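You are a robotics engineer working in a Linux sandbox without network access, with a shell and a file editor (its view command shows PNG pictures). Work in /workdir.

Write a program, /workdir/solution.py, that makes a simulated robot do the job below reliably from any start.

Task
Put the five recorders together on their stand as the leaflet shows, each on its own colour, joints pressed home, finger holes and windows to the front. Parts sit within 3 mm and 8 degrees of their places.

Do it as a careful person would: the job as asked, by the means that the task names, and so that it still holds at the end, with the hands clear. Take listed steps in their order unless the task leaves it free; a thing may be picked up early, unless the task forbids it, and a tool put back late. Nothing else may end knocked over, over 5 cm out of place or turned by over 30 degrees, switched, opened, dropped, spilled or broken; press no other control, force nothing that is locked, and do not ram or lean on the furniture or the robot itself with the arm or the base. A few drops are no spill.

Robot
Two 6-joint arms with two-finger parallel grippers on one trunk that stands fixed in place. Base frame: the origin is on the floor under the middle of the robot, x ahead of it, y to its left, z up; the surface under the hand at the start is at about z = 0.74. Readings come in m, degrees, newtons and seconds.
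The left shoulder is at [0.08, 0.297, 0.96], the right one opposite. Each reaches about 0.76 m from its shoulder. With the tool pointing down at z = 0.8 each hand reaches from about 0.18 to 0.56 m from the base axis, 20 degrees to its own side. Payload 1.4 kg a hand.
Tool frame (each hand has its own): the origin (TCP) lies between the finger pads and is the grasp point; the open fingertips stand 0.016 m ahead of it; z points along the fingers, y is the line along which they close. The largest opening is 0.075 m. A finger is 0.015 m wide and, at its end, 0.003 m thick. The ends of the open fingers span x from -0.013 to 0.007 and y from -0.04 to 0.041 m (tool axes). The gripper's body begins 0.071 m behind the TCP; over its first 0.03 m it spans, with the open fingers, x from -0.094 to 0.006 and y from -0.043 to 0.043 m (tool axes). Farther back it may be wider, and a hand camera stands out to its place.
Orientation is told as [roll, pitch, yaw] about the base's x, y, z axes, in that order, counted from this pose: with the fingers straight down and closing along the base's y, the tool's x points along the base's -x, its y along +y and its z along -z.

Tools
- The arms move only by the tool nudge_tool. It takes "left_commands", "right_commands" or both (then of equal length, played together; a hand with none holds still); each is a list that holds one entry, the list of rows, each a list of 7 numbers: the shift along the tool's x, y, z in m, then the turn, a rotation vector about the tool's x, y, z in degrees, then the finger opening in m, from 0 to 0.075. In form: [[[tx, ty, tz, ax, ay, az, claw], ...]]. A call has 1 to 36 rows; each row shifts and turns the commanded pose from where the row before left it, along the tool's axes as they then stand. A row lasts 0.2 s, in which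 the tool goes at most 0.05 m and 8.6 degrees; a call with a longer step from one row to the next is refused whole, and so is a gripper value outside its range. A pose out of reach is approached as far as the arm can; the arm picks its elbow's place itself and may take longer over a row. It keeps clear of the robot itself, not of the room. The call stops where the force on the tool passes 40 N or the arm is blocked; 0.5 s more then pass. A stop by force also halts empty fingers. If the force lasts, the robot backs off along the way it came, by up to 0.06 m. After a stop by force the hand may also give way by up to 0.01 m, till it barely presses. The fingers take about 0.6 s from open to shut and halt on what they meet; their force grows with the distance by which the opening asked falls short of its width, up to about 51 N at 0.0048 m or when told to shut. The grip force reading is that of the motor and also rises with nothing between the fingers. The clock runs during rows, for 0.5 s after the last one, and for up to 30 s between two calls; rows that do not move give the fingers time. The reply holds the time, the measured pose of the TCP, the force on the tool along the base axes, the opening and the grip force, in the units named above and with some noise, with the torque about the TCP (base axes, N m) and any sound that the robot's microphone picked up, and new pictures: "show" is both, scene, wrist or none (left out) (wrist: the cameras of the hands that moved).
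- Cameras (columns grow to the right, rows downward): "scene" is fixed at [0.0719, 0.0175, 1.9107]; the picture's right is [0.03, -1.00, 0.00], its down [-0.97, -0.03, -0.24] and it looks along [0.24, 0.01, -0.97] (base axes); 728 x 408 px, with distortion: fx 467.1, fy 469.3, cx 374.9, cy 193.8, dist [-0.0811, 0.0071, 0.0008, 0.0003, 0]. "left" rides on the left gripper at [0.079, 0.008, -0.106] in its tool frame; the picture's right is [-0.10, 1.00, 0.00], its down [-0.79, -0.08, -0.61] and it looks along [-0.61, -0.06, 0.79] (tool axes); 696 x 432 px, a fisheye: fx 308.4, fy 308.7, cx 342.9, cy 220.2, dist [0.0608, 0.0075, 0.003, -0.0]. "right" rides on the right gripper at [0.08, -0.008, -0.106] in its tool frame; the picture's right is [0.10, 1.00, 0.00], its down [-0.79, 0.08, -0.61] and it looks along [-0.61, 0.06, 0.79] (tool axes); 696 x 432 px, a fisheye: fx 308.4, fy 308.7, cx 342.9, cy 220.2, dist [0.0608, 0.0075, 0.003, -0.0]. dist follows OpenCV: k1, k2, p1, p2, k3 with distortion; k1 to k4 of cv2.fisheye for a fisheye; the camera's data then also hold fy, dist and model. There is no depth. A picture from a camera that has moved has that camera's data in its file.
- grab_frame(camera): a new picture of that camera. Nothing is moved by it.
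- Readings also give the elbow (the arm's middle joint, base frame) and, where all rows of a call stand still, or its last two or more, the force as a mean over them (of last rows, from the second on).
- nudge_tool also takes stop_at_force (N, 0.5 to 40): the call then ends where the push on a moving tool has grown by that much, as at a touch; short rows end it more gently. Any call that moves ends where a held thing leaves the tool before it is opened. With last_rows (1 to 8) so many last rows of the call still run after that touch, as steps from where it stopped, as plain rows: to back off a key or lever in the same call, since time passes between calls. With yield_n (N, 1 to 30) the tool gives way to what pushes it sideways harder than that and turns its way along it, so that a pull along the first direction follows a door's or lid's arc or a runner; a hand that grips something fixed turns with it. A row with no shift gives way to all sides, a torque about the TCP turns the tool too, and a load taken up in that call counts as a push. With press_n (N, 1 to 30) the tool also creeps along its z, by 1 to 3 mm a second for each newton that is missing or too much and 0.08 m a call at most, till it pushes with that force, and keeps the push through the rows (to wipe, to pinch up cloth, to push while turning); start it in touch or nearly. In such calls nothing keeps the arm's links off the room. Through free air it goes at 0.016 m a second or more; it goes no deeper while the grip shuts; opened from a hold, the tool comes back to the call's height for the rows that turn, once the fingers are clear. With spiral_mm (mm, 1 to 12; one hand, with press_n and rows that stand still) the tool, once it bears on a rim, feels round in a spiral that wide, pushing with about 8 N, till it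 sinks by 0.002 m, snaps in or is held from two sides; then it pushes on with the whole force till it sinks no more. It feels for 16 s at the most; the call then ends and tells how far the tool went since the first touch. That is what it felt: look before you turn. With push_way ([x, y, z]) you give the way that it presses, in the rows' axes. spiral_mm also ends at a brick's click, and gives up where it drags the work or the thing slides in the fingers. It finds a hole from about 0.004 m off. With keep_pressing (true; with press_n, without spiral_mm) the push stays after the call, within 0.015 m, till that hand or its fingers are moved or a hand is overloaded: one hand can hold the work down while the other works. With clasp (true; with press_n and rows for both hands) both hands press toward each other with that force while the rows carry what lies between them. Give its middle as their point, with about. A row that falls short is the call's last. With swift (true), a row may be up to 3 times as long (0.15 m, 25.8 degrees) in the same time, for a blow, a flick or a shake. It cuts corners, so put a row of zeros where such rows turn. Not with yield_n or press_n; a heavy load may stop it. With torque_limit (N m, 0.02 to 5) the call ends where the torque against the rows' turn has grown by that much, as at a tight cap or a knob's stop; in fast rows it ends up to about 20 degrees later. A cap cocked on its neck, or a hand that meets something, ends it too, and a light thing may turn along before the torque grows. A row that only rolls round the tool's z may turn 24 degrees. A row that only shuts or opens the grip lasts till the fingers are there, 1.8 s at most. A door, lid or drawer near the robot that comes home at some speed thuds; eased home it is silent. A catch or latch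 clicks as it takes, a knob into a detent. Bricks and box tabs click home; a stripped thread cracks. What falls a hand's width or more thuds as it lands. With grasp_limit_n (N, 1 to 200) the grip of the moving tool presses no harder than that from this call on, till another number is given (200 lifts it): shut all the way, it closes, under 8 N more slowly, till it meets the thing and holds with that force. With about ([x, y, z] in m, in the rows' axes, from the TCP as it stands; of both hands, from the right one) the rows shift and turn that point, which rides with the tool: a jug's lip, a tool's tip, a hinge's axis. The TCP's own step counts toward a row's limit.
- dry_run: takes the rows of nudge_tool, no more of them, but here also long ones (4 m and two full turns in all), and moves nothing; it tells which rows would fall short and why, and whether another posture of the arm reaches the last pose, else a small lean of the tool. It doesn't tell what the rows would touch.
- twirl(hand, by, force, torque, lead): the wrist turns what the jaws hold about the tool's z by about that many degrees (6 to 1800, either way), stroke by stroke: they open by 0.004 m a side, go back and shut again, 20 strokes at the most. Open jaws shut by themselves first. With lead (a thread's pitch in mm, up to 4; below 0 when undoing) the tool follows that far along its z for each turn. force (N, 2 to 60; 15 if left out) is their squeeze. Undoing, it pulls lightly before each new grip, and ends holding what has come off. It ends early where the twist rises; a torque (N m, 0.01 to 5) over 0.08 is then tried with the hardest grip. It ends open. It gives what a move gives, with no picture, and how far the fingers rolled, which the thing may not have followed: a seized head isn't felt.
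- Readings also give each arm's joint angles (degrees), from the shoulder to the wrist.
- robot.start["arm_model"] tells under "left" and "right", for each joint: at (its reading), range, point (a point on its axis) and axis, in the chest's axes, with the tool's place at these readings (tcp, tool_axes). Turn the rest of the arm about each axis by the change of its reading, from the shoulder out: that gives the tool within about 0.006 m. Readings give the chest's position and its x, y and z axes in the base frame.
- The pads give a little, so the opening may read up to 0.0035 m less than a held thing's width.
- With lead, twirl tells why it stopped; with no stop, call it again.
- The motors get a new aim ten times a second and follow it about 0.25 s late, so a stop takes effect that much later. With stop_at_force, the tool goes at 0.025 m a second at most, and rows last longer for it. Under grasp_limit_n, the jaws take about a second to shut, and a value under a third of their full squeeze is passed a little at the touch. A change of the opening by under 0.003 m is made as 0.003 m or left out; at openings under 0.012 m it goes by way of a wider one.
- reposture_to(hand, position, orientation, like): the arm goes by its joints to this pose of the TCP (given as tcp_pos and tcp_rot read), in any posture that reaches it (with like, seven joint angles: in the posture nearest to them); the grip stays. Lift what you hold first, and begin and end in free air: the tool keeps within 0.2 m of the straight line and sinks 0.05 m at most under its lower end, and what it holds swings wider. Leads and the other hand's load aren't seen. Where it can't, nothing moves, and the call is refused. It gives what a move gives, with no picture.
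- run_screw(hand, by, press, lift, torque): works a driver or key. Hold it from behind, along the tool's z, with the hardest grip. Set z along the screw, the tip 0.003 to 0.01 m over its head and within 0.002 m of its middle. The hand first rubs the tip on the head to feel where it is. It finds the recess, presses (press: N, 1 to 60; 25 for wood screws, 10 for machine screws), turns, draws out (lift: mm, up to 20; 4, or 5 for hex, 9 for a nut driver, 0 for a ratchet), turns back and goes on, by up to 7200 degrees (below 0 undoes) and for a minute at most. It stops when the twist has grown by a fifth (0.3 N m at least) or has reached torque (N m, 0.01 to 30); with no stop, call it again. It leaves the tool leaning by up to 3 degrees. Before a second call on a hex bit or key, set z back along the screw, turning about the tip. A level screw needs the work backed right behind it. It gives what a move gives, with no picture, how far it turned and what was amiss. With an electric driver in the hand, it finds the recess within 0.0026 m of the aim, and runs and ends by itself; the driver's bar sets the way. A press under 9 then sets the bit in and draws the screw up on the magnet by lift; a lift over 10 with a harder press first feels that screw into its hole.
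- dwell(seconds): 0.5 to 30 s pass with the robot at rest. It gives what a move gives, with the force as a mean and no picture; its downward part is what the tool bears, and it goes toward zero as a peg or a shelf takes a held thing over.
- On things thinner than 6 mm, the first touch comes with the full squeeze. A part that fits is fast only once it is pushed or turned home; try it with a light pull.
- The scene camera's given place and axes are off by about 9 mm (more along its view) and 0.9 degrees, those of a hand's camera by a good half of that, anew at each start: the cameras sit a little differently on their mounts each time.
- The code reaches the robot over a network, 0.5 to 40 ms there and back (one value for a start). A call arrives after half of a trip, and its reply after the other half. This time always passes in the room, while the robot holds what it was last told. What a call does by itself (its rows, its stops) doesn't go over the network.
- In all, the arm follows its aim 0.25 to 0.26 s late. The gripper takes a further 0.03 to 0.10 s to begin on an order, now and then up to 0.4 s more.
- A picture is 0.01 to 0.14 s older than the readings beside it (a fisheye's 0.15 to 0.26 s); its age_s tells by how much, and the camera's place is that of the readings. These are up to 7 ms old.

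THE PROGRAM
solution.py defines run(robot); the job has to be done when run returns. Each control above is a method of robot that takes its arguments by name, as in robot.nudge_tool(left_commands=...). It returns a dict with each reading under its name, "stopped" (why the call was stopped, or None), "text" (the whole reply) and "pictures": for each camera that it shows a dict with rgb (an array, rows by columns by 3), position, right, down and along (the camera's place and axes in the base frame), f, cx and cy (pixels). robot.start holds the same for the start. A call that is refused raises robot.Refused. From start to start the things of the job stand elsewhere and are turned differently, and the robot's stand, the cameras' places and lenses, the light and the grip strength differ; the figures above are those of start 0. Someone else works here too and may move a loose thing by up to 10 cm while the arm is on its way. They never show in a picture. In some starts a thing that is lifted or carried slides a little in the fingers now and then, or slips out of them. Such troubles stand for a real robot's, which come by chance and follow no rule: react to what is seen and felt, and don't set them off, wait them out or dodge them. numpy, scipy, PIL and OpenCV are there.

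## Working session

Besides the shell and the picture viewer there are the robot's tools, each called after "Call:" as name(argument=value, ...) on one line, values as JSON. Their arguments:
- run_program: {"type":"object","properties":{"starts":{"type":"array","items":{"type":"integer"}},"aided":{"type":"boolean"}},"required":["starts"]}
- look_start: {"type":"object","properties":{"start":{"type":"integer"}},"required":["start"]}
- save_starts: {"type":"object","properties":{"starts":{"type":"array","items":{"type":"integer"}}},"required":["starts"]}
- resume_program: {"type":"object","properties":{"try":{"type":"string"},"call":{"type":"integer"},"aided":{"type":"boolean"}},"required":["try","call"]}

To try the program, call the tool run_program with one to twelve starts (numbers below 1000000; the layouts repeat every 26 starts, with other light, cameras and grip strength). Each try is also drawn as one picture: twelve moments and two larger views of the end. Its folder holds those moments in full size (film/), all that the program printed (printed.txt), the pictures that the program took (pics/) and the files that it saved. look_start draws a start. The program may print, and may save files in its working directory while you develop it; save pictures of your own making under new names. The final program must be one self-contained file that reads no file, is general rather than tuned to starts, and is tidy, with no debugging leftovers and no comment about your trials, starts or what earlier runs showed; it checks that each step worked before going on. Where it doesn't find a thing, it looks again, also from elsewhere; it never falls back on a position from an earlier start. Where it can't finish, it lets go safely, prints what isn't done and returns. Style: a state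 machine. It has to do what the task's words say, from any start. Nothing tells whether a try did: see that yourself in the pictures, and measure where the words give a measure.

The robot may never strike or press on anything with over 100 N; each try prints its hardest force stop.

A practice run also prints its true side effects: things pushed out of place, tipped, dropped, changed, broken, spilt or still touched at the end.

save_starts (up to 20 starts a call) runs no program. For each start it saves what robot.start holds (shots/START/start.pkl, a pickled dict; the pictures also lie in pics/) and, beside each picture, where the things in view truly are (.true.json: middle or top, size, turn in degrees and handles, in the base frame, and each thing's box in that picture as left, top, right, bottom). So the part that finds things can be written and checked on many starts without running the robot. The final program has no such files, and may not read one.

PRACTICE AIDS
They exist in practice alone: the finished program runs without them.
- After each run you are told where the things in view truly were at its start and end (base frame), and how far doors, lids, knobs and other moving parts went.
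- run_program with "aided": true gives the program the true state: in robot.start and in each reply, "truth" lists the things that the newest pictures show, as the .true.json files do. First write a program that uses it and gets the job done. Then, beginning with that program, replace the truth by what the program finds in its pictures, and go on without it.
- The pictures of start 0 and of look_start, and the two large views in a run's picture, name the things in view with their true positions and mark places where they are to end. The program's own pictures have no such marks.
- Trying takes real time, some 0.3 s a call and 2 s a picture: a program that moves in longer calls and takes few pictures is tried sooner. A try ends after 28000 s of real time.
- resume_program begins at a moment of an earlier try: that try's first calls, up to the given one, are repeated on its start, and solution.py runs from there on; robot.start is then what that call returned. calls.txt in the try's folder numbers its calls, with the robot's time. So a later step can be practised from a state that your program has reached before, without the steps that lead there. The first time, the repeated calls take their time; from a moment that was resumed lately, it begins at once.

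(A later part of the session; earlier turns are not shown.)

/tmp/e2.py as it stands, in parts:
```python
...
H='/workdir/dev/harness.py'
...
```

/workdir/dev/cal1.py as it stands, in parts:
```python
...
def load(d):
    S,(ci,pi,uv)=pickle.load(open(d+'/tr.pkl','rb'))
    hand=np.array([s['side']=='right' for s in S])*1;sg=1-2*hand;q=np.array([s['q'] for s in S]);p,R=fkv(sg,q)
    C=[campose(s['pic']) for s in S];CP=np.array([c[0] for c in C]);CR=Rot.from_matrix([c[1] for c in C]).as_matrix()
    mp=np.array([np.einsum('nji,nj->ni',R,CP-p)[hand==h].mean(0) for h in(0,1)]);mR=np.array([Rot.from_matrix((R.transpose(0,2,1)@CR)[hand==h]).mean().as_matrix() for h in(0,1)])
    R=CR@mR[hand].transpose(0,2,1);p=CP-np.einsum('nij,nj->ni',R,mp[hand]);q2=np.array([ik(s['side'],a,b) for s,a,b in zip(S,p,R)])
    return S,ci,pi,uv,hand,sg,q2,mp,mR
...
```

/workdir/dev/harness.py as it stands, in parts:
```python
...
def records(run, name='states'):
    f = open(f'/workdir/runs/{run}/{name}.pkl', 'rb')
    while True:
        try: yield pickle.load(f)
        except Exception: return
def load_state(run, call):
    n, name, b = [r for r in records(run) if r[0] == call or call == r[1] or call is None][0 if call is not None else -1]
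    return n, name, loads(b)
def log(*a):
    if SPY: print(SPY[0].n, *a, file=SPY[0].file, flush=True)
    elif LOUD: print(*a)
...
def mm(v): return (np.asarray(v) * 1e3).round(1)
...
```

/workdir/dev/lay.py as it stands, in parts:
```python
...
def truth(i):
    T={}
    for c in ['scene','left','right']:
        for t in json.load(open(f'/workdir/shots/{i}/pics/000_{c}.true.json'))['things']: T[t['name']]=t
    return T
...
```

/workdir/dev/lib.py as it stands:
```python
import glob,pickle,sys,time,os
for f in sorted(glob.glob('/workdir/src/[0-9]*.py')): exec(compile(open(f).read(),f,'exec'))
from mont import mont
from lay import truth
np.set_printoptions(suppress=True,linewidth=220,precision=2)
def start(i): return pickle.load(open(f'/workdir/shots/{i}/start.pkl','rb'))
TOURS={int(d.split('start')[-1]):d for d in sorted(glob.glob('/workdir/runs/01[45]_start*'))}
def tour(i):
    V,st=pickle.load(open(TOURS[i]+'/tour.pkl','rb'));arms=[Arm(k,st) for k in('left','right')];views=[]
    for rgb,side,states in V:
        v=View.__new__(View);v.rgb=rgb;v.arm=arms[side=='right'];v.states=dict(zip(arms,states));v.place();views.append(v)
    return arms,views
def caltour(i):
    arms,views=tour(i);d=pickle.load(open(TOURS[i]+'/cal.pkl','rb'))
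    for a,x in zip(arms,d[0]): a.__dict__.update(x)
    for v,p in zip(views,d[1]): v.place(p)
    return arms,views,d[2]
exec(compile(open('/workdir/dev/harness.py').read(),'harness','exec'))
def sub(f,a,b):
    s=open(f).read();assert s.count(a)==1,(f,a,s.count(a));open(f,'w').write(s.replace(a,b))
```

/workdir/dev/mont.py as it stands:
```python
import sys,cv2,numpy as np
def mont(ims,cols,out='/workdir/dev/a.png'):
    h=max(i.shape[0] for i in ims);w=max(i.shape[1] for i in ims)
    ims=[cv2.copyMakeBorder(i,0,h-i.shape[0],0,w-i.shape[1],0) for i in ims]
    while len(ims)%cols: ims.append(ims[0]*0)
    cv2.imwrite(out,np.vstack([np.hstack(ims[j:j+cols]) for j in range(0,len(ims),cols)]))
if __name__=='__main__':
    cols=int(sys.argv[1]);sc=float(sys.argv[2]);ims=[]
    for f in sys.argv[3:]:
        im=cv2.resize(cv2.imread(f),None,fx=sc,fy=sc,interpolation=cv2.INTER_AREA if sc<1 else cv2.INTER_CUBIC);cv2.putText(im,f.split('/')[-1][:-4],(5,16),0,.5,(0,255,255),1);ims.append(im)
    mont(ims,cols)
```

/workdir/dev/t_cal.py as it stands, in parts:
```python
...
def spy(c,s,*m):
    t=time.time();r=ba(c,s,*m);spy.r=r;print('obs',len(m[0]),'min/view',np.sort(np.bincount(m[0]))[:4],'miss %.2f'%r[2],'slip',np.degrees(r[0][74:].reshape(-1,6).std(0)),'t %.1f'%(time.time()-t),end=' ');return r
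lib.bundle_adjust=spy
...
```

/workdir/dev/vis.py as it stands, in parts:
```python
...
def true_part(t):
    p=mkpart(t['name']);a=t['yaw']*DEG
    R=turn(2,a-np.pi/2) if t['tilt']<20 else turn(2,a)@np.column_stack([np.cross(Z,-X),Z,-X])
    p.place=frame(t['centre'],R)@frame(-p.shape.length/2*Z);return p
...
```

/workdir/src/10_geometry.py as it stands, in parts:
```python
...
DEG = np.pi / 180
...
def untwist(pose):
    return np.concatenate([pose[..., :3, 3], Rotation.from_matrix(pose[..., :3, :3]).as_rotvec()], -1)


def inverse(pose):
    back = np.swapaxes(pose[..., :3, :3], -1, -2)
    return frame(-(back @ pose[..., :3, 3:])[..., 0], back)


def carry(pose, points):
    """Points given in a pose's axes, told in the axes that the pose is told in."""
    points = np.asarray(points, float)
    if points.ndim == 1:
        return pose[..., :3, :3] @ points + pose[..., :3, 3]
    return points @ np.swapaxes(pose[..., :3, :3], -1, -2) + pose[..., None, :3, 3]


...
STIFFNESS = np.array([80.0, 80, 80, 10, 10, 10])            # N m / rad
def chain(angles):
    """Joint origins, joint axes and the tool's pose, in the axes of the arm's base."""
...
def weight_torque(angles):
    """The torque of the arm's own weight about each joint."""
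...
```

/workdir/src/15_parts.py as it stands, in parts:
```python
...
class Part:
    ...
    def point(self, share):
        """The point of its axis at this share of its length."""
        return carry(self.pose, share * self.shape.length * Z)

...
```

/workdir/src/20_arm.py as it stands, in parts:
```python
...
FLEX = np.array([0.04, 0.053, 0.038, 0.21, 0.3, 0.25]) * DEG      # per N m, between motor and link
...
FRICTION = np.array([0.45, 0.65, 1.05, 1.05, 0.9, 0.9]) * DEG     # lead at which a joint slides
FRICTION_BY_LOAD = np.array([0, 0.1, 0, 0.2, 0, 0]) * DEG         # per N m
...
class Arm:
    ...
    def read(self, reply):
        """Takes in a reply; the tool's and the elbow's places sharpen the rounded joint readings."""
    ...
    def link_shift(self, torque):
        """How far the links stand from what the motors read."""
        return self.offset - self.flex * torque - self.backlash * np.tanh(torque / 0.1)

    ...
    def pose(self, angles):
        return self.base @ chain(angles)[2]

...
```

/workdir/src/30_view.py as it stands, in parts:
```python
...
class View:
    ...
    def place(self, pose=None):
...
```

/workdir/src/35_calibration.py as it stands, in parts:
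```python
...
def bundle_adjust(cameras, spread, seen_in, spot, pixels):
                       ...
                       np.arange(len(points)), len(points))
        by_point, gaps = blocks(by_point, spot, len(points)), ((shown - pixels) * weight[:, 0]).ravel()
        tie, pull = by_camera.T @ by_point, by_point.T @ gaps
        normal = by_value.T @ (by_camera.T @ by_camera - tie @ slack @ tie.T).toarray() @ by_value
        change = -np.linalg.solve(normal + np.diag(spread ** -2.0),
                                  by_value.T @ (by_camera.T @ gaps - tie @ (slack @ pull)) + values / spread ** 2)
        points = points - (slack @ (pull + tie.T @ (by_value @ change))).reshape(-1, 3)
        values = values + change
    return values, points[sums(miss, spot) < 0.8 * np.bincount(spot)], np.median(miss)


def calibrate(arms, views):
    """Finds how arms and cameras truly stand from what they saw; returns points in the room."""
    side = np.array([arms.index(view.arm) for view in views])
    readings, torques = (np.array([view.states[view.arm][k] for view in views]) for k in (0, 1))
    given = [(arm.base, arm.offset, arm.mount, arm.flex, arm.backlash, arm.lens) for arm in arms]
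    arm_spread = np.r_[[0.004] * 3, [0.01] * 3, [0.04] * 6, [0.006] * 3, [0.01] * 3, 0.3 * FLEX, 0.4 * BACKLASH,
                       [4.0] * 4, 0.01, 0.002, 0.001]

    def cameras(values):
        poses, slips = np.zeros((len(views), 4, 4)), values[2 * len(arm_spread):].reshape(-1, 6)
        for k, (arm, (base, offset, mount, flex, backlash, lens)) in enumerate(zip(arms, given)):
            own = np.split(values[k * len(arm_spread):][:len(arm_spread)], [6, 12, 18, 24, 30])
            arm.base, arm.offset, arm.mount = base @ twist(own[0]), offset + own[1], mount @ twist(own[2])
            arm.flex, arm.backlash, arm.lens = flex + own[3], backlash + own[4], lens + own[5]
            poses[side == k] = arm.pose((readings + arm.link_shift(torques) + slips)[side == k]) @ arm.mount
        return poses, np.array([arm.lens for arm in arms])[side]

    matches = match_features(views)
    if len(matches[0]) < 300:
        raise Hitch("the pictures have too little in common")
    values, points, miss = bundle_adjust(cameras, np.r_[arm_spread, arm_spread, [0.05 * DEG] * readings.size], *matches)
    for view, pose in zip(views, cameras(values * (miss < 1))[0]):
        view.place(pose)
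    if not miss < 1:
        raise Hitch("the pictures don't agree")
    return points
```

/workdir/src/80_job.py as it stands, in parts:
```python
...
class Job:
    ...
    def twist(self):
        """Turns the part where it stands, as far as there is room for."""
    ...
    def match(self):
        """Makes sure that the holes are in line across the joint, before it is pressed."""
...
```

Call:
run_program(starts=[16,8,10,27,28,29,30,31], aided=true)

```text
start 16: the program ran to its end; ended at 57 s after 30 calls; force stops 0; side effects: none; picture: runs/030_start16/film.png
truly, at the start (base frame, m): red recorder foot middle [0.35, -0.037, 0.765], turned -172.0 degrees; cream recorder foot middle [0.363, -0.652, 0.773], turned -174.0 degrees; brown recorder foot middle [0.581, -0.244, 0.773], turned -14.0 degrees; blue recorder foot middle [0.402, 0.358, 0.773], turned -79.0 degrees; green recorder foot middle [0.499, -0.607, 0.765], turned 40.0 degrees; red recorder body middle [0.377, -0.4, 0.817], turned -87.0 degrees; red recorder head middle [0.473, 0.171, 0.753], turned -143.0 degrees; cream recorder body middle [0.451, -0.379, 0.835], turned -124.0 degrees; cream recorder head middle [0.354, 0.096, 0.755], turned 105.0 degrees; brown recorder body middle [0.43, -0.507, 0.835], turned -79.0 degrees; brown recorder head middle [0.237, -0.071, 0.755], turned -47.0 degrees; blue recorder body middle [0.441, -0.443, 0.835], turned -109.0 degrees; blue recorder head middle [0.581, 0.009, 0.755], turned 56.0 degrees; green recorder body middle [0.366, -0.465, 0.817], turned -71.0 degrees; green recorder head middle [0.284, 0.253, 0.753], turned -66.0 degrees; drying board middle [0.406, -0.438, 0.762], turned -99.0 degrees
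truly, at the end (base frame, m): red recorder foot middle [0.35, -0.037, 0.765], turned -172.0 degrees; cream recorder foot middle [0.363, -0.652, 0.773], turned -174.0 degrees; brown recorder foot middle [0.581, -0.244, 0.773], turned -14.0 degrees; blue recorder foot middle [0.402, 0.358, 0.773], turned -79.0 degrees; red recorder body middle [0.377, -0.4, 0.817], turned -87.0 degrees; red recorder head middle [0.473, 0.171, 0.753], turned -143.0 degrees; cream recorder body middle [0.451, -0.379, 0.835], turned -124.0 degrees; cream recorder head middle [0.354, 0.096, 0.755], turned 105.0 degrees; brown recorder body middle [0.43, -0.507, 0.835], turned -79.0 degrees; brown recorder head middle [0.237, -0.071, 0.755], turned -47.0 degrees; blue recorder body middle [0.441, -0.443, 0.835], turned -109.0 degrees; blue recorder head middle [0.581, 0.009, 0.755], turned 56.0 degrees; green recorder body middle [0.366, -0.465, 0.817], turned -71.0 degrees; green recorder head middle [0.284, 0.253, 0.753], turned -66.0 degrees; drying board middle [0.406, -0.438, 0.762], turned -99.0 degrees
calls 30 real 163 wait 55 cpu 29 MB 248

start 8: the program ran to its end; ended at 58 s after 30 calls; force stops 0; side effects: none; picture: runs/030_start8/film.png
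truly, at the start (base frame, m): red recorder foot middle [0.29, 0.125, 0.765], turned 113.0 degrees; cream recorder foot middle [0.625, -0.501, 0.773], turned 169.0 degrees; brown recorder foot middle [0.312, -0.171, 0.773], turned 106.0 degrees; blue recorder foot middle [0.371, -0.011, 0.773], turned -53.0 degrees; green recorder foot middle [0.313, -0.343, 0.765], turned 72.0 degrees; red recorder body middle [0.499, -0.282, 0.817], turned -88.0 degrees; red recorder head middle [0.515, 0.494, 0.753], turned -27.0 degrees; cream recorder body middle [0.573, -0.264, 0.835], turned -125.0 degrees; cream recorder head middle [0.508, 0.27, 0.755], turned -143.0 degrees; brown recorder body middle [0.55, -0.391, 0.835], turned -80.0 degrees; brown recorder head middle [0.615, 0.075, 0.755], turned -99.0 degrees; blue recorder body middle [0.562, -0.328, 0.835], turned -110.0 degrees; blue recorder head middle [0.312, 0.446, 0.755], turned 65.0 degrees; green recorder body middle [0.487, -0.347, 0.817], turned -72.0 degrees; green recorder head middle [0.51, 0.37, 0.753], turned -166.0 degrees; drying board middle [0.527, -0.321, 0.762], turned -100.0 degrees
truly, at the end (base frame, m): red recorder foot middle [0.29, 0.125, 0.765], turned 113.0 degrees; cream recorder foot middle [0.625, -0.501, 0.773], turned 169.0 degrees; brown recorder foot middle [0.312, -0.171, 0.773], turned 106.0 degrees; blue recorder foot middle [0.371, -0.011, 0.773], turned -53.0 degrees; green recorder foot middle [0.313, -0.343, 0.765], turned 72.0 degrees; red recorder body middle [0.499, -0.282, 0.817], turned -88.0 degrees; red recorder head middle [0.515, 0.494, 0.753], turned -27.0 degrees; cream recorder body middle [0.573, -0.264, 0.835], turned -125.0 degrees; cream recorder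 head middle [0.508, 0.27, 0.755], turned -143.0 degrees; brown recorder body middle [0.55, -0.391, 0.835], turned -80.0 degrees; brown recorder head middle [0.615, 0.075, 0.755], turned -99.0 degrees; blue recorder body middle [0.562, -0.328, 0.835], turned -110.0 degrees; blue recorder head middle [0.312, 0.446, 0.755], turned 65.0 degrees; green recorder body middle [0.487, -0.347, 0.817], turned -72.0 degrees; green recorder head middle [0.51, 0.37, 0.753], turned -166.0 degrees; drying board middle [0.527, -0.321, 0.762], turned -100.0 degrees
calls 30 real 176 wait 55 cpu 39 MB 240

start 10: the program ran to its end; ended at 57 s after 30 calls; force stops 0; side effects: none; picture: runs/030_start10/film.png
truly, at the start (base frame, m): red recorder foot middle [0.292, 0.289, 0.765], turned 145.0 degrees; cream recorder foot middle [0.598, -0.333, 0.773], turned 26.0 degrees; brown recorder foot middle [0.539, -0.135, 0.773], turned 178.0 degrees; blue recorder foot middle [0.3, 0.4, 0.773], turned 88.0 degrees; green recorder foot middle [0.316, -0.369, 0.765], turned 133.0 degrees; red recorder body middle [0.397, -0.226, 0.817], turned -74.0 degrees; red recorder head middle [0.391, 0.298, 0.753], turned 119.0 degrees; cream recorder body middle [0.465, -0.189, 0.835], turned -111.0 degrees; cream recorder head middle [0.66, 0.262, 0.755], turned -18.0 degrees; brown recorder body middle [0.473, -0.319, 0.835], turned -66.0 degrees; brown recorder head middle [0.656, 0.445, 0.755], turned -58.0 degrees; blue recorder body middle [0.469, -0.254, 0.835], turned -96.0 degrees; blue recorder head middle [0.447, 0.468, 0.755], turned -138.0 degrees; green recorder body middle [0.401, -0.292, 0.817], turned -58.0 degrees; green recorder head middle [0.616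, 0.119, 0.753], turned -29.0 degrees; drying board middle [0.434, -0.257, 0.762], turned -86.0 degrees
truly, at the end (base frame, m): red recorder foot middle [0.292, 0.289, 0.765], turned 145.0 degrees; cream recorder foot middle [0.598, -0.333, 0.773], turned 26.0 degrees; brown recorder foot middle [0.539, -0.135, 0.773], turned 178.0 degrees; blue recorder foot middle [0.3, 0.4, 0.773], turned 88.0 degrees; green recorder foot middle [0.316, -0.369, 0.765], turned 133.0 degrees; red recorder body middle [0.397, -0.226, 0.817], turned -74.0 degrees; red recorder head middle [0.391, 0.298, 0.753], turned 119.0 degrees; cream recorder body middle [0.465, -0.189, 0.835], turned -111.0 degrees; cream recorder head middle [0.66, 0.262, 0.755], turned -18.0 degrees; brown recorder body middle [0.473, -0.319, 0.835], turned -66.0 degrees; brown recorder head middle [0.656, 0.445, 0.755], turned -58.0 degrees; blue recorder body middle [0.469, -0.254, 0.835], turned -96.0 degrees; blue recorder head middle [0.447, 0.468, 0.755], turned -138.0 degrees; green recorder body middle [0.401, -0.292, 0.817], turned -58.0 degrees; green recorder head middle [0.616, 0.119, 0.753], turned -29.0 degrees; drying board middle [0.434, -0.257, 0.762], turned -86.0 degrees
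calls 30 real 150 wait 53 cpu 31 MB 237

start 27: the program ran to its end; ended at 58 s after 30 calls; force stops 0; side effects: none; picture: runs/030_start27/film.png
truly, at the start (base frame, m): red recorder foot middle [0.356, 0.115, 0.765], turned -21.0 degrees; cream recorder foot middle [0.334, -0.017, 0.773], turned -27.0 degrees; brown recorder foot middle [0.327, -0.278, 0.773], turned -156.0 degrees; blue recorder foot middle [0.661, 0.348, 0.773], turned 21.0 degrees; green recorder foot middle [0.673, -0.341, 0.765], turned 173.0 degrees; red recorder body middle [0.423, -0.27, 0.817], turned -94.0 degrees; red recorder head middle [0.317, 0.224, 0.753], turned 140.0 degrees; cream recorder body middle [0.499, -0.258, 0.835], turned -131.0 degrees; cream recorder head middle [0.318, 0.471, 0.755], turned 107.0 degrees; brown recorder body middle [0.463, -0.383, 0.835], turned -86.0 degrees; brown recorder head middle [0.291, 0.092, 0.755], turned 96.0 degrees; blue recorder body middle [0.481, -0.321, 0.835], turned -116.0 degrees; blue recorder head middle [0.531, 0.262, 0.755], turned -166.0 degrees; green recorder body middle [0.405, -0.333, 0.817], turned -78.0 degrees; green recorder head middle [0.429, 0.39, 0.753], turned -35.0 degrees; drying board middle [0.447, -0.311, 0.762], turned -106.0 degrees
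truly, at the end (base frame, m): red recorder foot middle [0.356, 0.115, 0.765], turned -21.0 degrees; cream recorder foot middle [0.334, -0.017, 0.773], turned -27.0 degrees; brown recorder foot middle [0.327, -0.278, 0.773], turned -156.0 degrees; blue recorder foot middle [0.661, 0.348, 0.773], turned 21.0 degrees; green recorder foot middle [0.673, -0.341, 0.765], turned 173.0 degrees; red recorder body middle [0.423, -0.27, 0.817], turned -94.0 degrees; red recorder head middle [0.317, 0.224, 0.753], turned 140.0 degrees; cream recorder body middle [0.499, -0.258, 0.835], turned -131.0 degrees; cream recorder head middle [0.318, 0.471, 0.755], turned 107.0 degrees; brown recorder body middle [0.463, -0.383, 0.835], turned -86.0 degrees; brown recorder head middle [0.291, 0.092, 0.755], turned 96.0 degrees; blue recorder body middle [0.481, -0.321, 0.835], turned -116.0 degrees; blue recorder head middle [0.531, 0.262, 0.755], turned -166.0 degrees; green recorder body middle [0.405, -0.333, 0.817], turned -78.0 degrees; green recorder head middle [0.429, 0.39, 0.753], turned -35.0 degrees; drying board middle [0.447, -0.311, 0.762], turned -106.0 degrees
calls 30 real 189 wait 58 cpu 42 MB 249

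start 28: the program ran to its end; ended at 57 s after 30 calls; force stops 0; side effects: none; picture: runs/030_start28/film.png
truly, at the start (base frame, m): red recorder foot middle [0.378, 0.267, 0.765], turned 65.0 degrees; cream recorder foot middle [0.406, -0.1, 0.773], turned 129.0 degrees; brown recorder foot middle [0.341, -0.223, 0.773], turned -65.0 degrees; blue recorder foot middle [0.421, 0.514, 0.773], turned 52.0 degrees; green recorder foot middle [0.358, -0.328, 0.765], turned 58.0 degrees; red recorder body middle [0.558, -0.319, 0.817], turned -86.0 degrees; red recorder head middle [0.41, 0.374, 0.753], turned 153.0 degrees; cream recorder body middle [0.632, -0.297, 0.835], turned -123.0 degrees; cream recorder head middle [0.509, 0.269, 0.755], turned 145.0 degrees; brown recorder body middle [0.614, -0.425, 0.835], turned -78.0 degrees; brown recorder head middle [0.343, 0.045, 0.755], turned 149.0 degrees; blue recorder body middle [0.623, -0.361, 0.835], turned -108.0 degrees; blue recorder head middle [0.33, 0.251, 0.755], turned 83.0 degrees; green recorder body middle [0.549, -0.384, 0.817], turned -70.0 degrees; green recorder head middle [0.375, 0.148, 0.753], turned -156.0 degrees; recorder stand middle [0.5, 0.0, 0.773], turned -90.0 degrees
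truly, at the end (base frame, m): red recorder foot middle [0.378, 0.267, 0.765], turned 65.0 degrees; cream recorder foot middle [0.406, -0.1, 0.773], turned 129.0 degrees; brown recorder foot middle [0.341, -0.223, 0.773], turned -65.0 degrees; blue recorder foot middle [0.421, 0.514, 0.773], turned 52.0 degrees; green recorder foot middle [0.358, -0.328, 0.765], turned 58.0 degrees; red recorder body middle [0.558, -0.319, 0.817], turned -86.0 degrees; red recorder head middle [0.41, 0.374, 0.753], turned 153.0 degrees; cream recorder body middle [0.632, -0.297, 0.835], turned -123.0 degrees; cream recorder head middle [0.509, 0.269, 0.755], turned 145.0 degrees; brown recorder body middle [0.614, -0.425, 0.835], turned -78.0 degrees; brown recorder head middle [0.343, 0.045, 0.755], turned 149.0 degrees; blue recorder body middle [0.623, -0.361, 0.835], turned -108.0 degrees; blue recorder head middle [0.33, 0.251, 0.755], turned 83.0 degrees; green recorder body middle [0.549, -0.384, 0.817], turned -70.0 degrees; green recorder head middle [0.375, 0.148, 0.753], turned -156.0 degrees; drying board middle [0.588, -0.356, 0.762], turned -98.0 degrees
calls 30 real 163 wait 54 cpu 30 MB 250

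start 29: the program ran to its end; ended at 57 s after 30 calls; force stops 0; side effects: none; picture: runs/030_start29/film.png
truly, at the start (base frame, m): red recorder foot middle [0.429, 0.344, 0.765], turned 152.0 degrees; cream recorder foot middle [0.56, -0.092, 0.773], turned -28.0 degrees; brown recorder foot middle [0.336, -0.391, 0.773], turned 23.0 degrees; blue recorder foot middle [0.26, 0.343, 0.773], turned -3.0 degrees; green recorder foot middle [0.321, -0.109, 0.765], turned 147.0 degrees; red recorder body middle [0.419, -0.286, 0.817], turned -68.0 degrees; red recorder head middle [0.326, 0.017, 0.753], turned 146.0 degrees; cream recorder body middle [0.483, -0.243, 0.835], turned -105.0 degrees; cream recorder head middle [0.545, 0.021, 0.755], turned 82.0 degrees; brown recorder body middle [0.505, -0.371, 0.835], turned -60.0 degrees; brown recorder head middle [0.542, 0.235, 0.755], turned 86.0 degrees; blue recorder body middle [0.494, -0.307, 0.835], turned -90.0 degrees; blue recorder head middle [0.373, 0.456, 0.755], turned -58.0 degrees; green recorder body middle [0.431, -0.351, 0.817], turned -52.0 degrees; green recorder head middle [0.29, 0.187, 0.753], turned -128.0 degrees; drying board middle [0.459, -0.313, 0.762], turned -80.0 degrees
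truly, at the end (base frame, m): red recorder foot middle [0.429, 0.344, 0.765], turned 152.0 degrees; cream recorder foot middle [0.56, -0.092, 0.773], turned -28.0 degrees; brown recorder foot middle [0.336, -0.391, 0.773], turned 23.0 degrees; blue recorder foot middle [0.26, 0.343, 0.773], turned -3.0 degrees; green recorder foot middle [0.321, -0.109, 0.765], turned 147.0 degrees; red recorder body middle [0.419, -0.286, 0.817], turned -68.0 degrees; red recorder head middle [0.326, 0.017, 0.753], turned 146.0 degrees; cream recorder body middle [0.483, -0.243, 0.835], turned -105.0 degrees; cream recorder head middle [0.545, 0.021, 0.755], turned 82.0 degrees; brown recorder body middle [0.505, -0.371, 0.835], turned -60.0 degrees; brown recorder head middle [0.542, 0.235, 0.755], turned 86.0 degrees; blue recorder body middle [0.494, -0.307, 0.835], turned -90.0 degrees; blue recorder head middle [0.373, 0.456, 0.755], turned -58.0 degrees; green recorder body middle [0.431, -0.351, 0.817], turned -52.0 degrees; green recorder head middle [0.29, 0.187, 0.753], turned -128.0 degrees; drying board middle [0.459, -0.313, 0.762], turned -80.0 degrees
calls 30 real 165 wait 55 cpu 30 MB 253

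start 30: the program ran to its end; ended at 58 s after 30 calls; force stops 0; side effects: none; picture: runs/030_start30/film.png
truly, at the start (base frame, m): red recorder foot middle [0.453, 0.246, 0.765], turned 81.0 degrees; cream recorder foot middle [0.308, -0.521, 0.773], turned 9.0 degrees; brown recorder foot middle [0.244, -0.375, 0.773], turned 92.0 degrees; blue recorder foot middle [0.276, -0.066, 0.773], turned 105.0 degrees; green recorder foot middle [0.286, -0.194, 0.765], turned -142.0 degrees; red recorder body middle [0.334, -0.338, 0.817], turned -91.0 degrees; red recorder head middle [0.28, 0.332, 0.753], turned -63.0 degrees; cream recorder body middle [0.409, -0.323, 0.835], turned -128.0 degrees; cream recorder head middle [0.396, 0.318, 0.755], turned -10.0 degrees; brown recorder body middle [0.38, -0.449, 0.835], turned -83.0 degrees; brown recorder head middle [0.515, 0.306, 0.755], turned -94.0 degrees; blue recorder body middle [0.395, -0.386, 0.835], turned -113.0 degrees; blue recorder head middle [0.604, 0.168, 0.755], turned 104.0 degrees; green recorder body middle [0.319, -0.402, 0.817], turned -75.0 degrees; green recorder head middle [0.431, 0.425, 0.753], turned 95.0 degrees; drying board middle [0.361, -0.378, 0.762], turned -103.0 degrees
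truly, at the end (base frame, m): red recorder foot middle [0.453, 0.246, 0.765], turned 81.0 degrees; cream recorder foot middle [0.308, -0.521, 0.773], turned 9.0 degrees; brown recorder foot middle [0.244, -0.375, 0.773], turned 92.0 degrees; blue recorder foot middle [0.276, -0.066, 0.773], turned 105.0 degrees; green recorder foot middle [0.286, -0.194, 0.765], turned -142.0 degrees; red recorder body middle [0.334, -0.338, 0.817], turned -91.0 degrees; red recorder head middle [0.28, 0.332, 0.753], turned -63.0 degrees; cream recorder body middle [0.409, -0.323, 0.835], turned -128.0 degrees; cream recorder head middle [0.396, 0.318, 0.755], turned -10.0 degrees; brown recorder body middle [0.38, -0.449, 0.835], turned -83.0 degrees; brown recorder head middle [0.515, 0.306, 0.755], turned -94.0 degrees; blue recorder body middle [0.395, -0.386, 0.835], turned -113.0 degrees; blue recorder head middle [0.604, 0.168, 0.755], turned 104.0 degrees; green recorder body middle [0.319, -0.402, 0.817], turned -75.0 degrees; green recorder head middle [0.431, 0.425, 0.753], turned 95.0 degrees; drying board middle [0.361, -0.378, 0.762], turned -103.0 degrees
calls 30 real 158 wait 58 cpu 29 MB 250

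start 31: the program ran to its end; ended at 57 s after 30 calls; force stops 0; side effects: none; picture: runs/030_start31/film.png
truly, at the start (base frame, m): red recorder foot middle [0.582, 0.446, 0.765], turned -75.0 degrees; cream recorder foot middle [0.665, -0.27, 0.773], turned 71.0 degrees; brown recorder foot middle [0.386, -0.458, 0.773], turned -74.0 degrees; blue recorder foot middle [0.403, 0.479, 0.773], turned 13.0 degrees; green recorder foot middle [0.284, -0.263, 0.765], turned 35.0 degrees; red recorder body middle [0.488, -0.249, 0.817], turned -91.0 degrees; red recorder head middle [0.371, 0.124, 0.753], turned -156.0 degrees; cream recorder body middle [0.564, -0.234, 0.835], turned -128.0 degrees; cream recorder head middle [0.606, 0.34, 0.755], turned -120.0 degrees; brown recorder body middle [0.533, -0.361, 0.835], turned -83.0 degrees; brown recorder head middle [0.491, 0.536, 0.755], turned -94.0 degrees; blue recorder body middle [0.548, -0.297, 0.835], turned -113.0 degrees; blue recorder head middle [0.487, 0.332, 0.755], turned 120.0 degrees; green recorder body middle [0.473, -0.313, 0.817], turned -75.0 degrees; green recorder head middle [0.321, 0.204, 0.753], turned -41.0 degrees; drying board middle [0.514, -0.289, 0.762], turned -103.0 degrees
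truly, at the end (base frame, m): red recorder foot middle [0.582, 0.446, 0.765], turned -75.0 degrees; cream recorder foot middle [0.665, -0.27, 0.773], turned 71.0 degrees; brown recorder foot middle [0.386, -0.458, 0.773], turned -74.0 degrees; blue recorder foot middle [0.403, 0.479, 0.773], turned 13.0 degrees; green recorder foot middle [0.284, -0.263, 0.765], turned 35.0 degrees; red recorder body middle [0.488, -0.249, 0.817], turned -91.0 degrees; red recorder head middle [0.371, 0.124, 0.753], turned -156.0 degrees; cream recorder body middle [0.564, -0.234, 0.835], turned -128.0 degrees; cream recorder head middle [0.606, 0.34, 0.755], turned -120.0 degrees; brown recorder body middle [0.533, -0.361, 0.835], turned -83.0 degrees; brown recorder head middle [0.491, 0.536, 0.755], turned -94.0 degrees; blue recorder body middle [0.548, -0.297, 0.835], turned -113.0 degrees; blue recorder head middle [0.487, 0.332, 0.755], turned 120.0 degrees; green recorder body middle [0.473, -0.313, 0.817], turned -75.0 degrees; green recorder head middle [0.321, 0.204, 0.753], turned -41.0 degrees; drying board middle [0.514, -0.289, 0.762], turned -103.0 degrees
calls 30 real 191 wait 57 cpu 43 MB 239
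```

```bash
cd /workdir; rm -rf runs/030*/pics runs/030*/film; cd dev; cat > u2.py <<'EOF'
from vis import *
def kabsch(A,B):
    a,b=A.mean(0),B.mean(0);R=Rotation.align_vectors(B-b,A-a)[0].as_matrix();s=((B-b)*((A-a)@R.T)).sum()/((A-a)**2).sum()
    return s,np.linalg.norm(s*(A-a)@R.T+b-B,axis=1),R
def judge(job,i):
    T=truth(i%26);ps=[p for p in job.scene.pieces if p.place is not None];tp=[true_part(T[f'{p.colour} recorder {p.kind}']) for p in ps]
    s,e,R=kabsch(np.array([t.point(.5) for t in tp]),np.array([p.point(.5) for p in ps]))
    spin=[f"{np.degrees(np.arccos(np.clip(p.pose[:3,0]@R@t.pose[:3,0],-1,1))):.0f}{'' if p.faced else '?'}" for p,t in zip(ps,tp) if p.kind=='head']
    return f"scale {s:.4f} res {np.median(e)*1e3:.1f}/{e.max()*1e3:.1f} missing {[str(p) for p in job.missing]} headspin {' '.join(spin)}"
if __name__=='__main__':
  for d in sorted(glob.glob(f'/workdir/runs/{sys.argv[1]}_start*')):
    i=int(d.split('start')[1]);job=load_state(os.path.basename(d),'select')[2]
    print(i,judge(job,i),'pts',len(job.points),'mount',*[mm(a.mount[:3,3]-[.0795,.008*a.sign,-.106]).round() for a in job.rig.arms],'base',mm(job.rig.arms[0].base[:3,3]-job.rig.arms[1].base[:3,3]).round())
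EOF
python u2.py 030
```

```text
10 scale 0.9992 res 0.6/1.2 missing [] headspin 5 3 0 3 4 pts 738 mount [-9. -4.  2.] [-6.  4.  0.] base [  1. 605.  -2.]
16 scale 0.9984 res 0.7/1.2 missing [] headspin 4 4 2 2 1 pts 725 mount [-3.  5. -5.] [-5.  1.  3.] base [  0. 598. -12.]
27 scale 0.9986 res 0.6/1.4 missing [] headspin 3 5 2 3 2 pts 643 mount [ 3. -2.  1.] [-4.  1.  7.] base [ -1. 605.   0.]
28 scale 0.9999 res 0.4/1.0 missing [] headspin 1 3 5 3 7 pts 614 mount [-6.  4. 12.] [4. 0. 3.] base [ -1. 594.   1.]
29 scale 0.9996 res 0.4/1.0 missing [] headspin 2 2 1 2 3 pts 655 mount [ 3.  2. -1.] [ 4.  1. -0.] base [  0. 604.  -3.]
30 scale 0.9995 res 0.6/1.3 missing [] headspin 3 2 3 2 3 pts 772 mount [ 1. -5. -6.] [-4. -2. -1.] base [ -1. 599.   1.]
31 scale 0.9995 res 0.5/1.1 missing ['cream foot'] headspin 5 50 0 1 1 pts 739 mount [-1. -4. -3.] [ 2. -1. -7.] base [  0. 600.  -2.]
8 scale 1.0015 res 0.6/0.9 missing ['cream foot'] headspin 2 3 1 2 1 pts 680 mount [ 2. -2. -8.] [-3.  3.  5.] base [  1. 603.   1.]
```

```bash
cd /workdir/dev; cat > u3.py <<'EOF'
from vis import *
import re
def go(run,cal):
    job=load_state(cal,'select')[2];arms=job.rig.arms;C={n:(rep,T) for n,_,rep,T,_ in records(run,'calls')}
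    print(run,*[(a.offset/DEG).round(1) for a in arms],*[(a.flex/DEG).round(2).tolist() for a in arms],*[(a.backlash/DEG).round(2).tolist() for a in arms],*[(untwist(a.base)[3:]/DEG).round(1) for a in arms])
    out=[];st=None
    for l in open(f'/workdir/runs/{run}/log.txt'):
        m=re.match(r'\d+ +plan ([LR])',l)
        if m: arm=arms[m[1]=='R']
        m=re.match(r'(\d+) (LIFT|TRANSPORT|ALIGN|SET_DOWN) (\w+ \w+)',l)
        if m:
            rep,T=C[int(m[1])];arm.read(rep);arm.aim=arm.reading;t=T[m[3]]
            if t['n']<int(m[1]): continue
            c=carry(inverse(arm.tool),W(np.array(t['centre']),job,cal))
            if m[2]=='LIFT': c0=c;out.append(f"{arm.side[0]}{m[3][:2]}{m[3].split()[1][0]} y{c[1]*1e3:.0f}");k=1
            elif m[2]!='TRANSPORT' and k: out[-1]+=f" {mm(c-c0).round().astype(int).tolist()}".replace(', ',',');k=0
    print(*out,sep='; ')
_W={}
def W(x,job,cal):
    if cal not in _W:
        T=truth(int(cal.split('start')[1])%26);ps=[p for p in job.scene.pieces if p.place is not None];A=np.array([true_part(T[f'{p.colour} recorder {p.kind}']).point(.5) for p in ps]);B=np.array([p.point(.5) for p in ps])
        _W[cal]=A.mean(0),B.mean(0),Rotation.align_vectors(B-B.mean(0),A-A.mean(0))[0].as_matrix()
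    a,b,R=_W[cal];return R@(x-a)+b
if __name__=='__main__':
    go('029_start16','030_start16');go('029_start10','030_start10')
EOF
python u3.py; for s in 16 10; do awk '/plan [LR]/{a=substr($3,1,1)} $2=="LIFT"{f=1;next} $2~/^[A-Z]/{if(f&&g)printf "%s%s ",a,g; f=0;g=""} f&&$2=="gauge"&&$4>0.4&&g==""{match($0,/d\[[^]]*\]/);g=substr($0,RSTART+1,RLENGTH-1)}' ../runs/029_start$s/log.txt | sed -E 's/\.[0-9 ]//g; s/ +/ /g'; echo; done
```

```text
029_start16 [ 0.5  0.  -1.9  7.6 -0.1 -1.5] [ 0.2  0.3 -0.1  4.1 -1.3 -2.1] [0.03, 0.04, 0.03, 0.28, 0.34, 0.24] [0.04, 0.04, 0.03, 0.16, 0.22, 0.24] [0.14, 0.04, 0.05, 0.08, 0.09, 0.06] [0.1, 0.06, 0.05, 0.06, 0.12, 0.05] [ 0.1 -0.8  0. ] [-0. -1.  0.]
rblh y-1 [2,1,1]; lref y-6 [0,6,1]; rcrf y-1 [0,-2,2]; rbrf y-2 [-2,0,4]; lblf y-5 [2,3,2]; rgrf y0 [-3,-1,0]; rgrf y0 [1,-2,3]; rreb y-1 [2,2,0]; rcrb y-2 [0,0,1]; rbrb y-1 [-1,-1,1]; rblb y-1 [-1,-1,1]; rgrb y-2 [-1,-1,1]; lreh y13 [-16,-5,-5]; lreh y-10 [-2,12,5]; rcrh y-0 [-2,1,1]; lcrh y-3 [-12,8,0]; lcrh y-2 [-3,1,5]; lbrh y3 [-1,-4,0]; rbrh y1 [-3,-1,-1]; rblh y-2 [-2,1,0]; lgrh y7 [-9,0,3]; rgrh y-0 [0,0,0]
029_start10 [ 1.4 -0.1 -0.2  0.3  2.   0.8] [ 0.7  0.  -0.3 -2.6 -1.1  1.9] [0.04, 0.04, 0.03, 0.19, 0.3, 0.23] [0.04, 0.05, 0.04, 0.23, 0.28, 0.23] [0.17, 0.06, 0.05, 0.05, 0.13, 0.05] [0.18, 0.09, 0.05, 0.05, 0.1, 0.04] [ 0.2 -0.8  0.1] [ 0.2 -1.   0. ]
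lcrh y1 [3,-2,1]; lbrh y2 [1,-3,4]; lgrh y2 [4,-4,3]; lref y1 [-1,-1,1]; rcrf y1 [1,-2,-4]; lbrf y-1 [-1,1,2]; lblf y1 [0,-1,-1]; rgrf y-1 [0,2,0]; lreb y-3 [2,3,-1]; lcrb y-0 [1,0,1]; rbrb y1 [-1,-2,0]; rblb y2 [0,-3,-1]; rgrb y0 [-1,-1,1]; lreh y-1 [-2,2,-1]; lreh y2 [-2,-1,-1]; lreh y0 [1,2,0]; lcrh y-1 [-1,0,2]; lbrh y1 [-1,-3,0]; lblh y2 [1,-2,0]; lblh y1 [-2,1,1]; lblh y1 [-2,0,1]; rgrh y-1 [0,1,-1]
R[ 0 -0 -0] L[ 0 -1 -0] R[ 1 -1 0] R[-0 -0 -0] L[ 1 -0 -0] R[ 4 -3 5] R[0 0 1] R[0 0 0] R[ 0 -0 0] R[-0 0 0] R[-0 0 0] L[-2 0 0] L[ 0 1 -0] R[-0 1 0] L[ 0 -2 0] L[ 1 0 -0] L[ 1 -1 -0] R[1 0 1] R[0 1 0] L[ 0 -1 -2] R[-0 0 -0] 
L[-0 0 -0] L[-0 7 1] L[-0 -1 0] R[-0 2 -1] L[-0 -0 0] L[0 0 0] R[-0 -0 0] L[ 1 -1 -0] L[ 0 -1 -0] R[ 0 1 -0] R[ 0 0 -0] R[-0 -1 0] L[-0 -0 0] L[ 0 0 -0] L[ 0 0 -0] L[0 0 1] L[-0 -0 1] L[-1 -0 0] L[-0 0 0] R[ 0 -1 -0] 
```

```bash
cd /workdir/dev; cat > u4.py <<'EOF'
from u2 import *
import lib,inspect
src=open('/workdir/src/35_calibration.py').read().replace("    return values, points[","    KEEP.update(values=values,normal=normal,spread=spread,miss=miss,seen_in=seen_in,spot=spot,cameras=cameras)\n    return values, points[")
lib.KEEP=KEEP={};exec(src,lib.__dict__);_mf=lib.match_features
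def fresh(run):
    job=load_state(run,'survey')[2];a0=load_state(run,'calibrate')[2].rig.arms
    for a,o in zip(job.rig.arms,a0):
        for k in('base','offset','mount','flex','backlash','lens'): setattr(a,k,getattr(o,k))
    for v in job.views: v.place()
    f=f'/workdir/runs/{run}/matches.pkl'
    if not os.path.exists(f): pickle.dump(_mf(job.views),open(f,'wb'))
    lib.match_features=lambda v:pickle.load(open(f,'rb'));return job
if __name__=='__main__':
  for i in sys.argv[1:]:
    job=fresh(f'030_start{i}');lib.calibrate(job.rig.arms,job.views);K=KEEP;v=K['values'];C=np.linalg.inv(K['normal']+np.diag(K['spread']**-2.));sd=np.sqrt(np.diag(C))
    sl=v[74:].reshape(-1,2,6)/DEG
    print(i,'miss %.2f'%np.median(K['miss']),'obs/view L',np.bincount(K['seen_in'][K['miss']<1],minlength=28)[::2],'slip rms',sl.std(0).mean(1).round(3).tolist())
    for k in(0,1): o=37*k;print('   off',(v[o+6:o+12]/DEG).round(1),'sd',(sd[o+6:o+12]/DEG).round(2).tolist(),'base',mm(v[o:o+3]),'mount',mm(v[o+12:o+15]),mm(sd[o+12:o+15]),(v[o+15:o+18]/DEG).round(1))
  q=np.array([w.states[w.arm][0] for w in job.views[::2]])/DEG;print(q.T.round())
EOF
python u4.py 16 10 28
```

```text
16 miss 0.21 obs/view L [144   4  86  99 123 216 344  12 263 176 323 184 214 117] slip rms [0.053, 0.037]
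   off [ 0.5 -0.  -2.   7.7 -0.1 -1.5] sd [0.74, 0.1, 0.2, 0.17, 0.03, 0.55] base [ 0.2 -1.1 -4.3] mount [ 4.7  3.6 -3.4] [1.3 0.6 0.5] [-0.2 -0.2 -0.4]
   off [ 0.2  0.4 -0.2  4.2 -1.3 -2.1] sd [0.74, 0.1, 0.18, 0.17, 0.03, 0.55] base [-0.2  1.1  4.3] mount [0.8 0.5 6.3] [1.2 0.7 0.5] [-0.6 -0.1 -0.3]
10 miss 0.21 obs/view L [144  21 112 118 161 171 360  65 288 144 335 233 224 168] slip rms [0.02, 0.035]
   off [ 1.4 -0.  -0.2  0.3  2.   0.8] sd [0.74, 0.09, 0.18, 0.17, 0.03, 0.55] base [ 0.6  2.9 -1. ] mount [-3.5  5.2  7.2] [1.2 0.6 0.4] [ 0.1 -0.4 -0.1]
   off [ 0.8  0.1 -0.4 -2.6 -1.   2. ] sd [0.74, 0.09, 0.19, 0.18, 0.03, 0.55] base [-0.6 -2.9  1. ] mount [3.7 4.2 4.6] [1.2 0.6 0.5] [-0.2 -0.2 -0.1]
28 miss 0.21 obs/view L [ 79   5  28  45  48  60 232 144 150 133 284 212 178 189] slip rms [0.025, 0.026]
   off [-0.9  0.2  0.2 -0.4  0.3  3.6] sd [0.74, 0.1, 0.2, 0.19, 0.03, 0.55] base [-0.4 -2.8 -0. ] mount [ 4.5 -3.4 12.4] [1.2 0.7 0.5] [-0.3 -0.   0.2]
   off [-0.3  0.7 -0.2  3.   3.5  0.2] sd [0.74, 0.1, 0.22, 0.21, 0.03, 0.55] base [0.4 2.8 0. ] mount [ 1.7 -6.6  0.8] [1.4 0.8 0.6] [0.4 0.3 0.2]
[[  73.   59.   34.   49.   19.  -20.  -22.  -24.  -29.  -74.  -33.  -62.  -13.   48.]
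 [   0.   10.   38.   43.   23.   28.   33.    7.    1.  -34.   12.  -40.  -46.    4.]
 [ 106.   88.   46.   45.   80.   64.   45.   93.   98.  130.   95.  131.  129.   95.]
 [  53.   74.   60.   77.   64.   77.   77.   70.   76.   65.   45.   52.   71.   74.]
 [  47.   19.   39.   49.   50.   17.  -20.  -29.   -8.  -47.  -43.  -20.   17.    7.]
 [  84.   99.   72.   73.  103.   69.  -48. -101.  -68.  -76.  -52.   -5.   53.   17.]]
```

```bash
cd /workdir/dev; cat > u5.py <<'EOF'
from u4 import *
import re
from scipy.optimize import least_squares
def holds(run,arms):
    C={n:(rep,T) for n,_,rep,T,_ in records(run,'calls')};H=[]
    for l in open(f'/workdir/runs/{run}/log.txt'):
        m=re.match(r'\d+ +plan ([LR])',l)
        if m: k=int(m[1]=='R');arm=arms[k]
        m=re.match(r'(\d+) (LIFT|ALIGN|SET_DOWN) (\w+ \w+)',l)
        if m:
            n=int(m[1]);rep,T=C[n];t=T[m[3]];arm.read(rep);q=arm.reading;way=np.zeros(6)
            for b in range(n-1,max(n-9,0),-1):
                arm.read(C[b][0]);d=q-arm.reading;way=np.where((way==0)&(abs(d)>.3*DEG),np.sign(d),way)
            tq=STIFFNESS*way*(FRICTION+FRICTION_BY_LOAD*abs(weight_torque(q)))-weight_torque(q)
            if m[2]=='LIFT': H.append([k,m[3],[]])
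            if t['n']==n and len(H[-1][2])<2: H[-1][2].append((q,tq,np.array(t['centre'])))
    return [h for h in H if len(h[2])==2]
if __name__=='__main__':
  for i in sys.argv[1:]:
    job=fresh(f'030_start{i}');lib.calibrate(job.rig.arms,job.views);H=holds(f'029_start{i}',job.rig.arms)
    if i=='16': print((KEEP['values'][74:].reshape(-1,2,6)[:,0].T/DEG*100).round().astype(int))
    for k in(0,1):
        a=job.rig.arms[k];q,tq,c=(np.array([[x[j] for x in h[2]] for h in H if h[0]==k]) for j in range(3))
        def res(p,S):
            p=p*S;T=a.base@twist(p[:6])@chain(q+a.link_shift(tq)+p[6:12]+p[12:18]*(q-[0,0,1.5,1.1,0,0])-p[18:24]*tq)[2]
            x=(inverse(T)@np.concatenate([c,c[...,:1]*0+1],-1)[...,None])[...,:3,0]-p[24:27];return np.r_[x[:,0,1]/.001,(x[:,1]-x[:,0]).ravel()/.001]
        out=[]
        for name,sl in dict(base=[],off=[(6,12,.03)],gain=[(12,18,.03)],flex=[(18,24,2*FLEX)],offflex=[(6,12,.03),(18,24,2*FLEX)]).items():
            S=np.r_[[.02]*3,[.03]*3,np.zeros(21)]
            for lo,hi,s in sl: S[lo:hi]=s
            p=least_squares(lambda p:np.r_[res(p,S),p],np.zeros(27)).x;out.append(f'{name} {res(p,S).std():.1f}'+''.join(str(((p*S)[lo:hi]/DEG).round(1)) for lo,hi,_ in sl if i=='16' and k==0))
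        print(i,k,*out)
        if i=='16' and k==0: print((q/DEG).round().astype(int).reshape(-1,12))
EOF
python u5.py 16 10 8
```

```text
[[  3   1  13   4   0  -2   8  -2  -2  -8   0   3 -12  -6]
 [  3   0   8  -4   3  -7  -9  -2   6  -2   1   2   4  -3]
 [  3  -1   4  -2   2   0   3  -2  -3   2  -5  -1  -1   1]
 [  3  -2   1   3  -1   3  13  -2  -6   3  -6  -3  -6   1]
 [ -4   0 -10  15  -4  -6  -6  -1  -7  11   0   2  13  -3]
 [ -6   0   0 -10   2   6 -16   3   6  -1   5  -3   6   7]]
16 0 base 3.4 off 2.4[-0.2  3.6 -1.5  0.6 -1.1  0.4] gain 2.3[-0.4  0.6  0.1  1.2  0.  -2.1] flex 2.2[ 0.   0.2  0.  -0.7  1.4 -0.7] offflex 1.9[-0.2  2.  -0.8  0.6 -0.6  0.1][ 0.1  0.1 -0.  -0.7  0.8 -0.7]
[[-46  44  88  42  31  90 -33  26 101  20   9  19]
 [ 26  18 134   8  44  70 -51  48  64  18   8   7]
 [ -6  71  48  67  16 -39 -24  32 126 -43 -49 -24]
 [ -4  55  70  48  30  90 -34  22  79  42   2   5]
 [-59  56  78  63  -8  33 -12  40 102  15 -64 -67]
 [ 16  41  90  32  39  73 -40  26  58  50   2   2]
 [-65  57  69  49   0 -17 -62  46  85  42   0  30]
 [ 10  33 133  15  34 -80 -31  16 137 -13 -44 -44]]
16 1 base 1.1 off 0.9 gain 1.0 flex 1.0 offflex 0.9
10 0 base 1.2 off 1.1 gain 1.1 flex 1.1 offflex 1.0
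10 1 base 1.0 off 1.0 gain 0.8 flex 0.8 offflex 0.5
8 0 base 0.9 off 0.8 gain 0.8 flex 0.8 offflex 0.7
8 1 base 0.9 off 0.8 gain 0.8 flex 0.7 offflex 0.6
```

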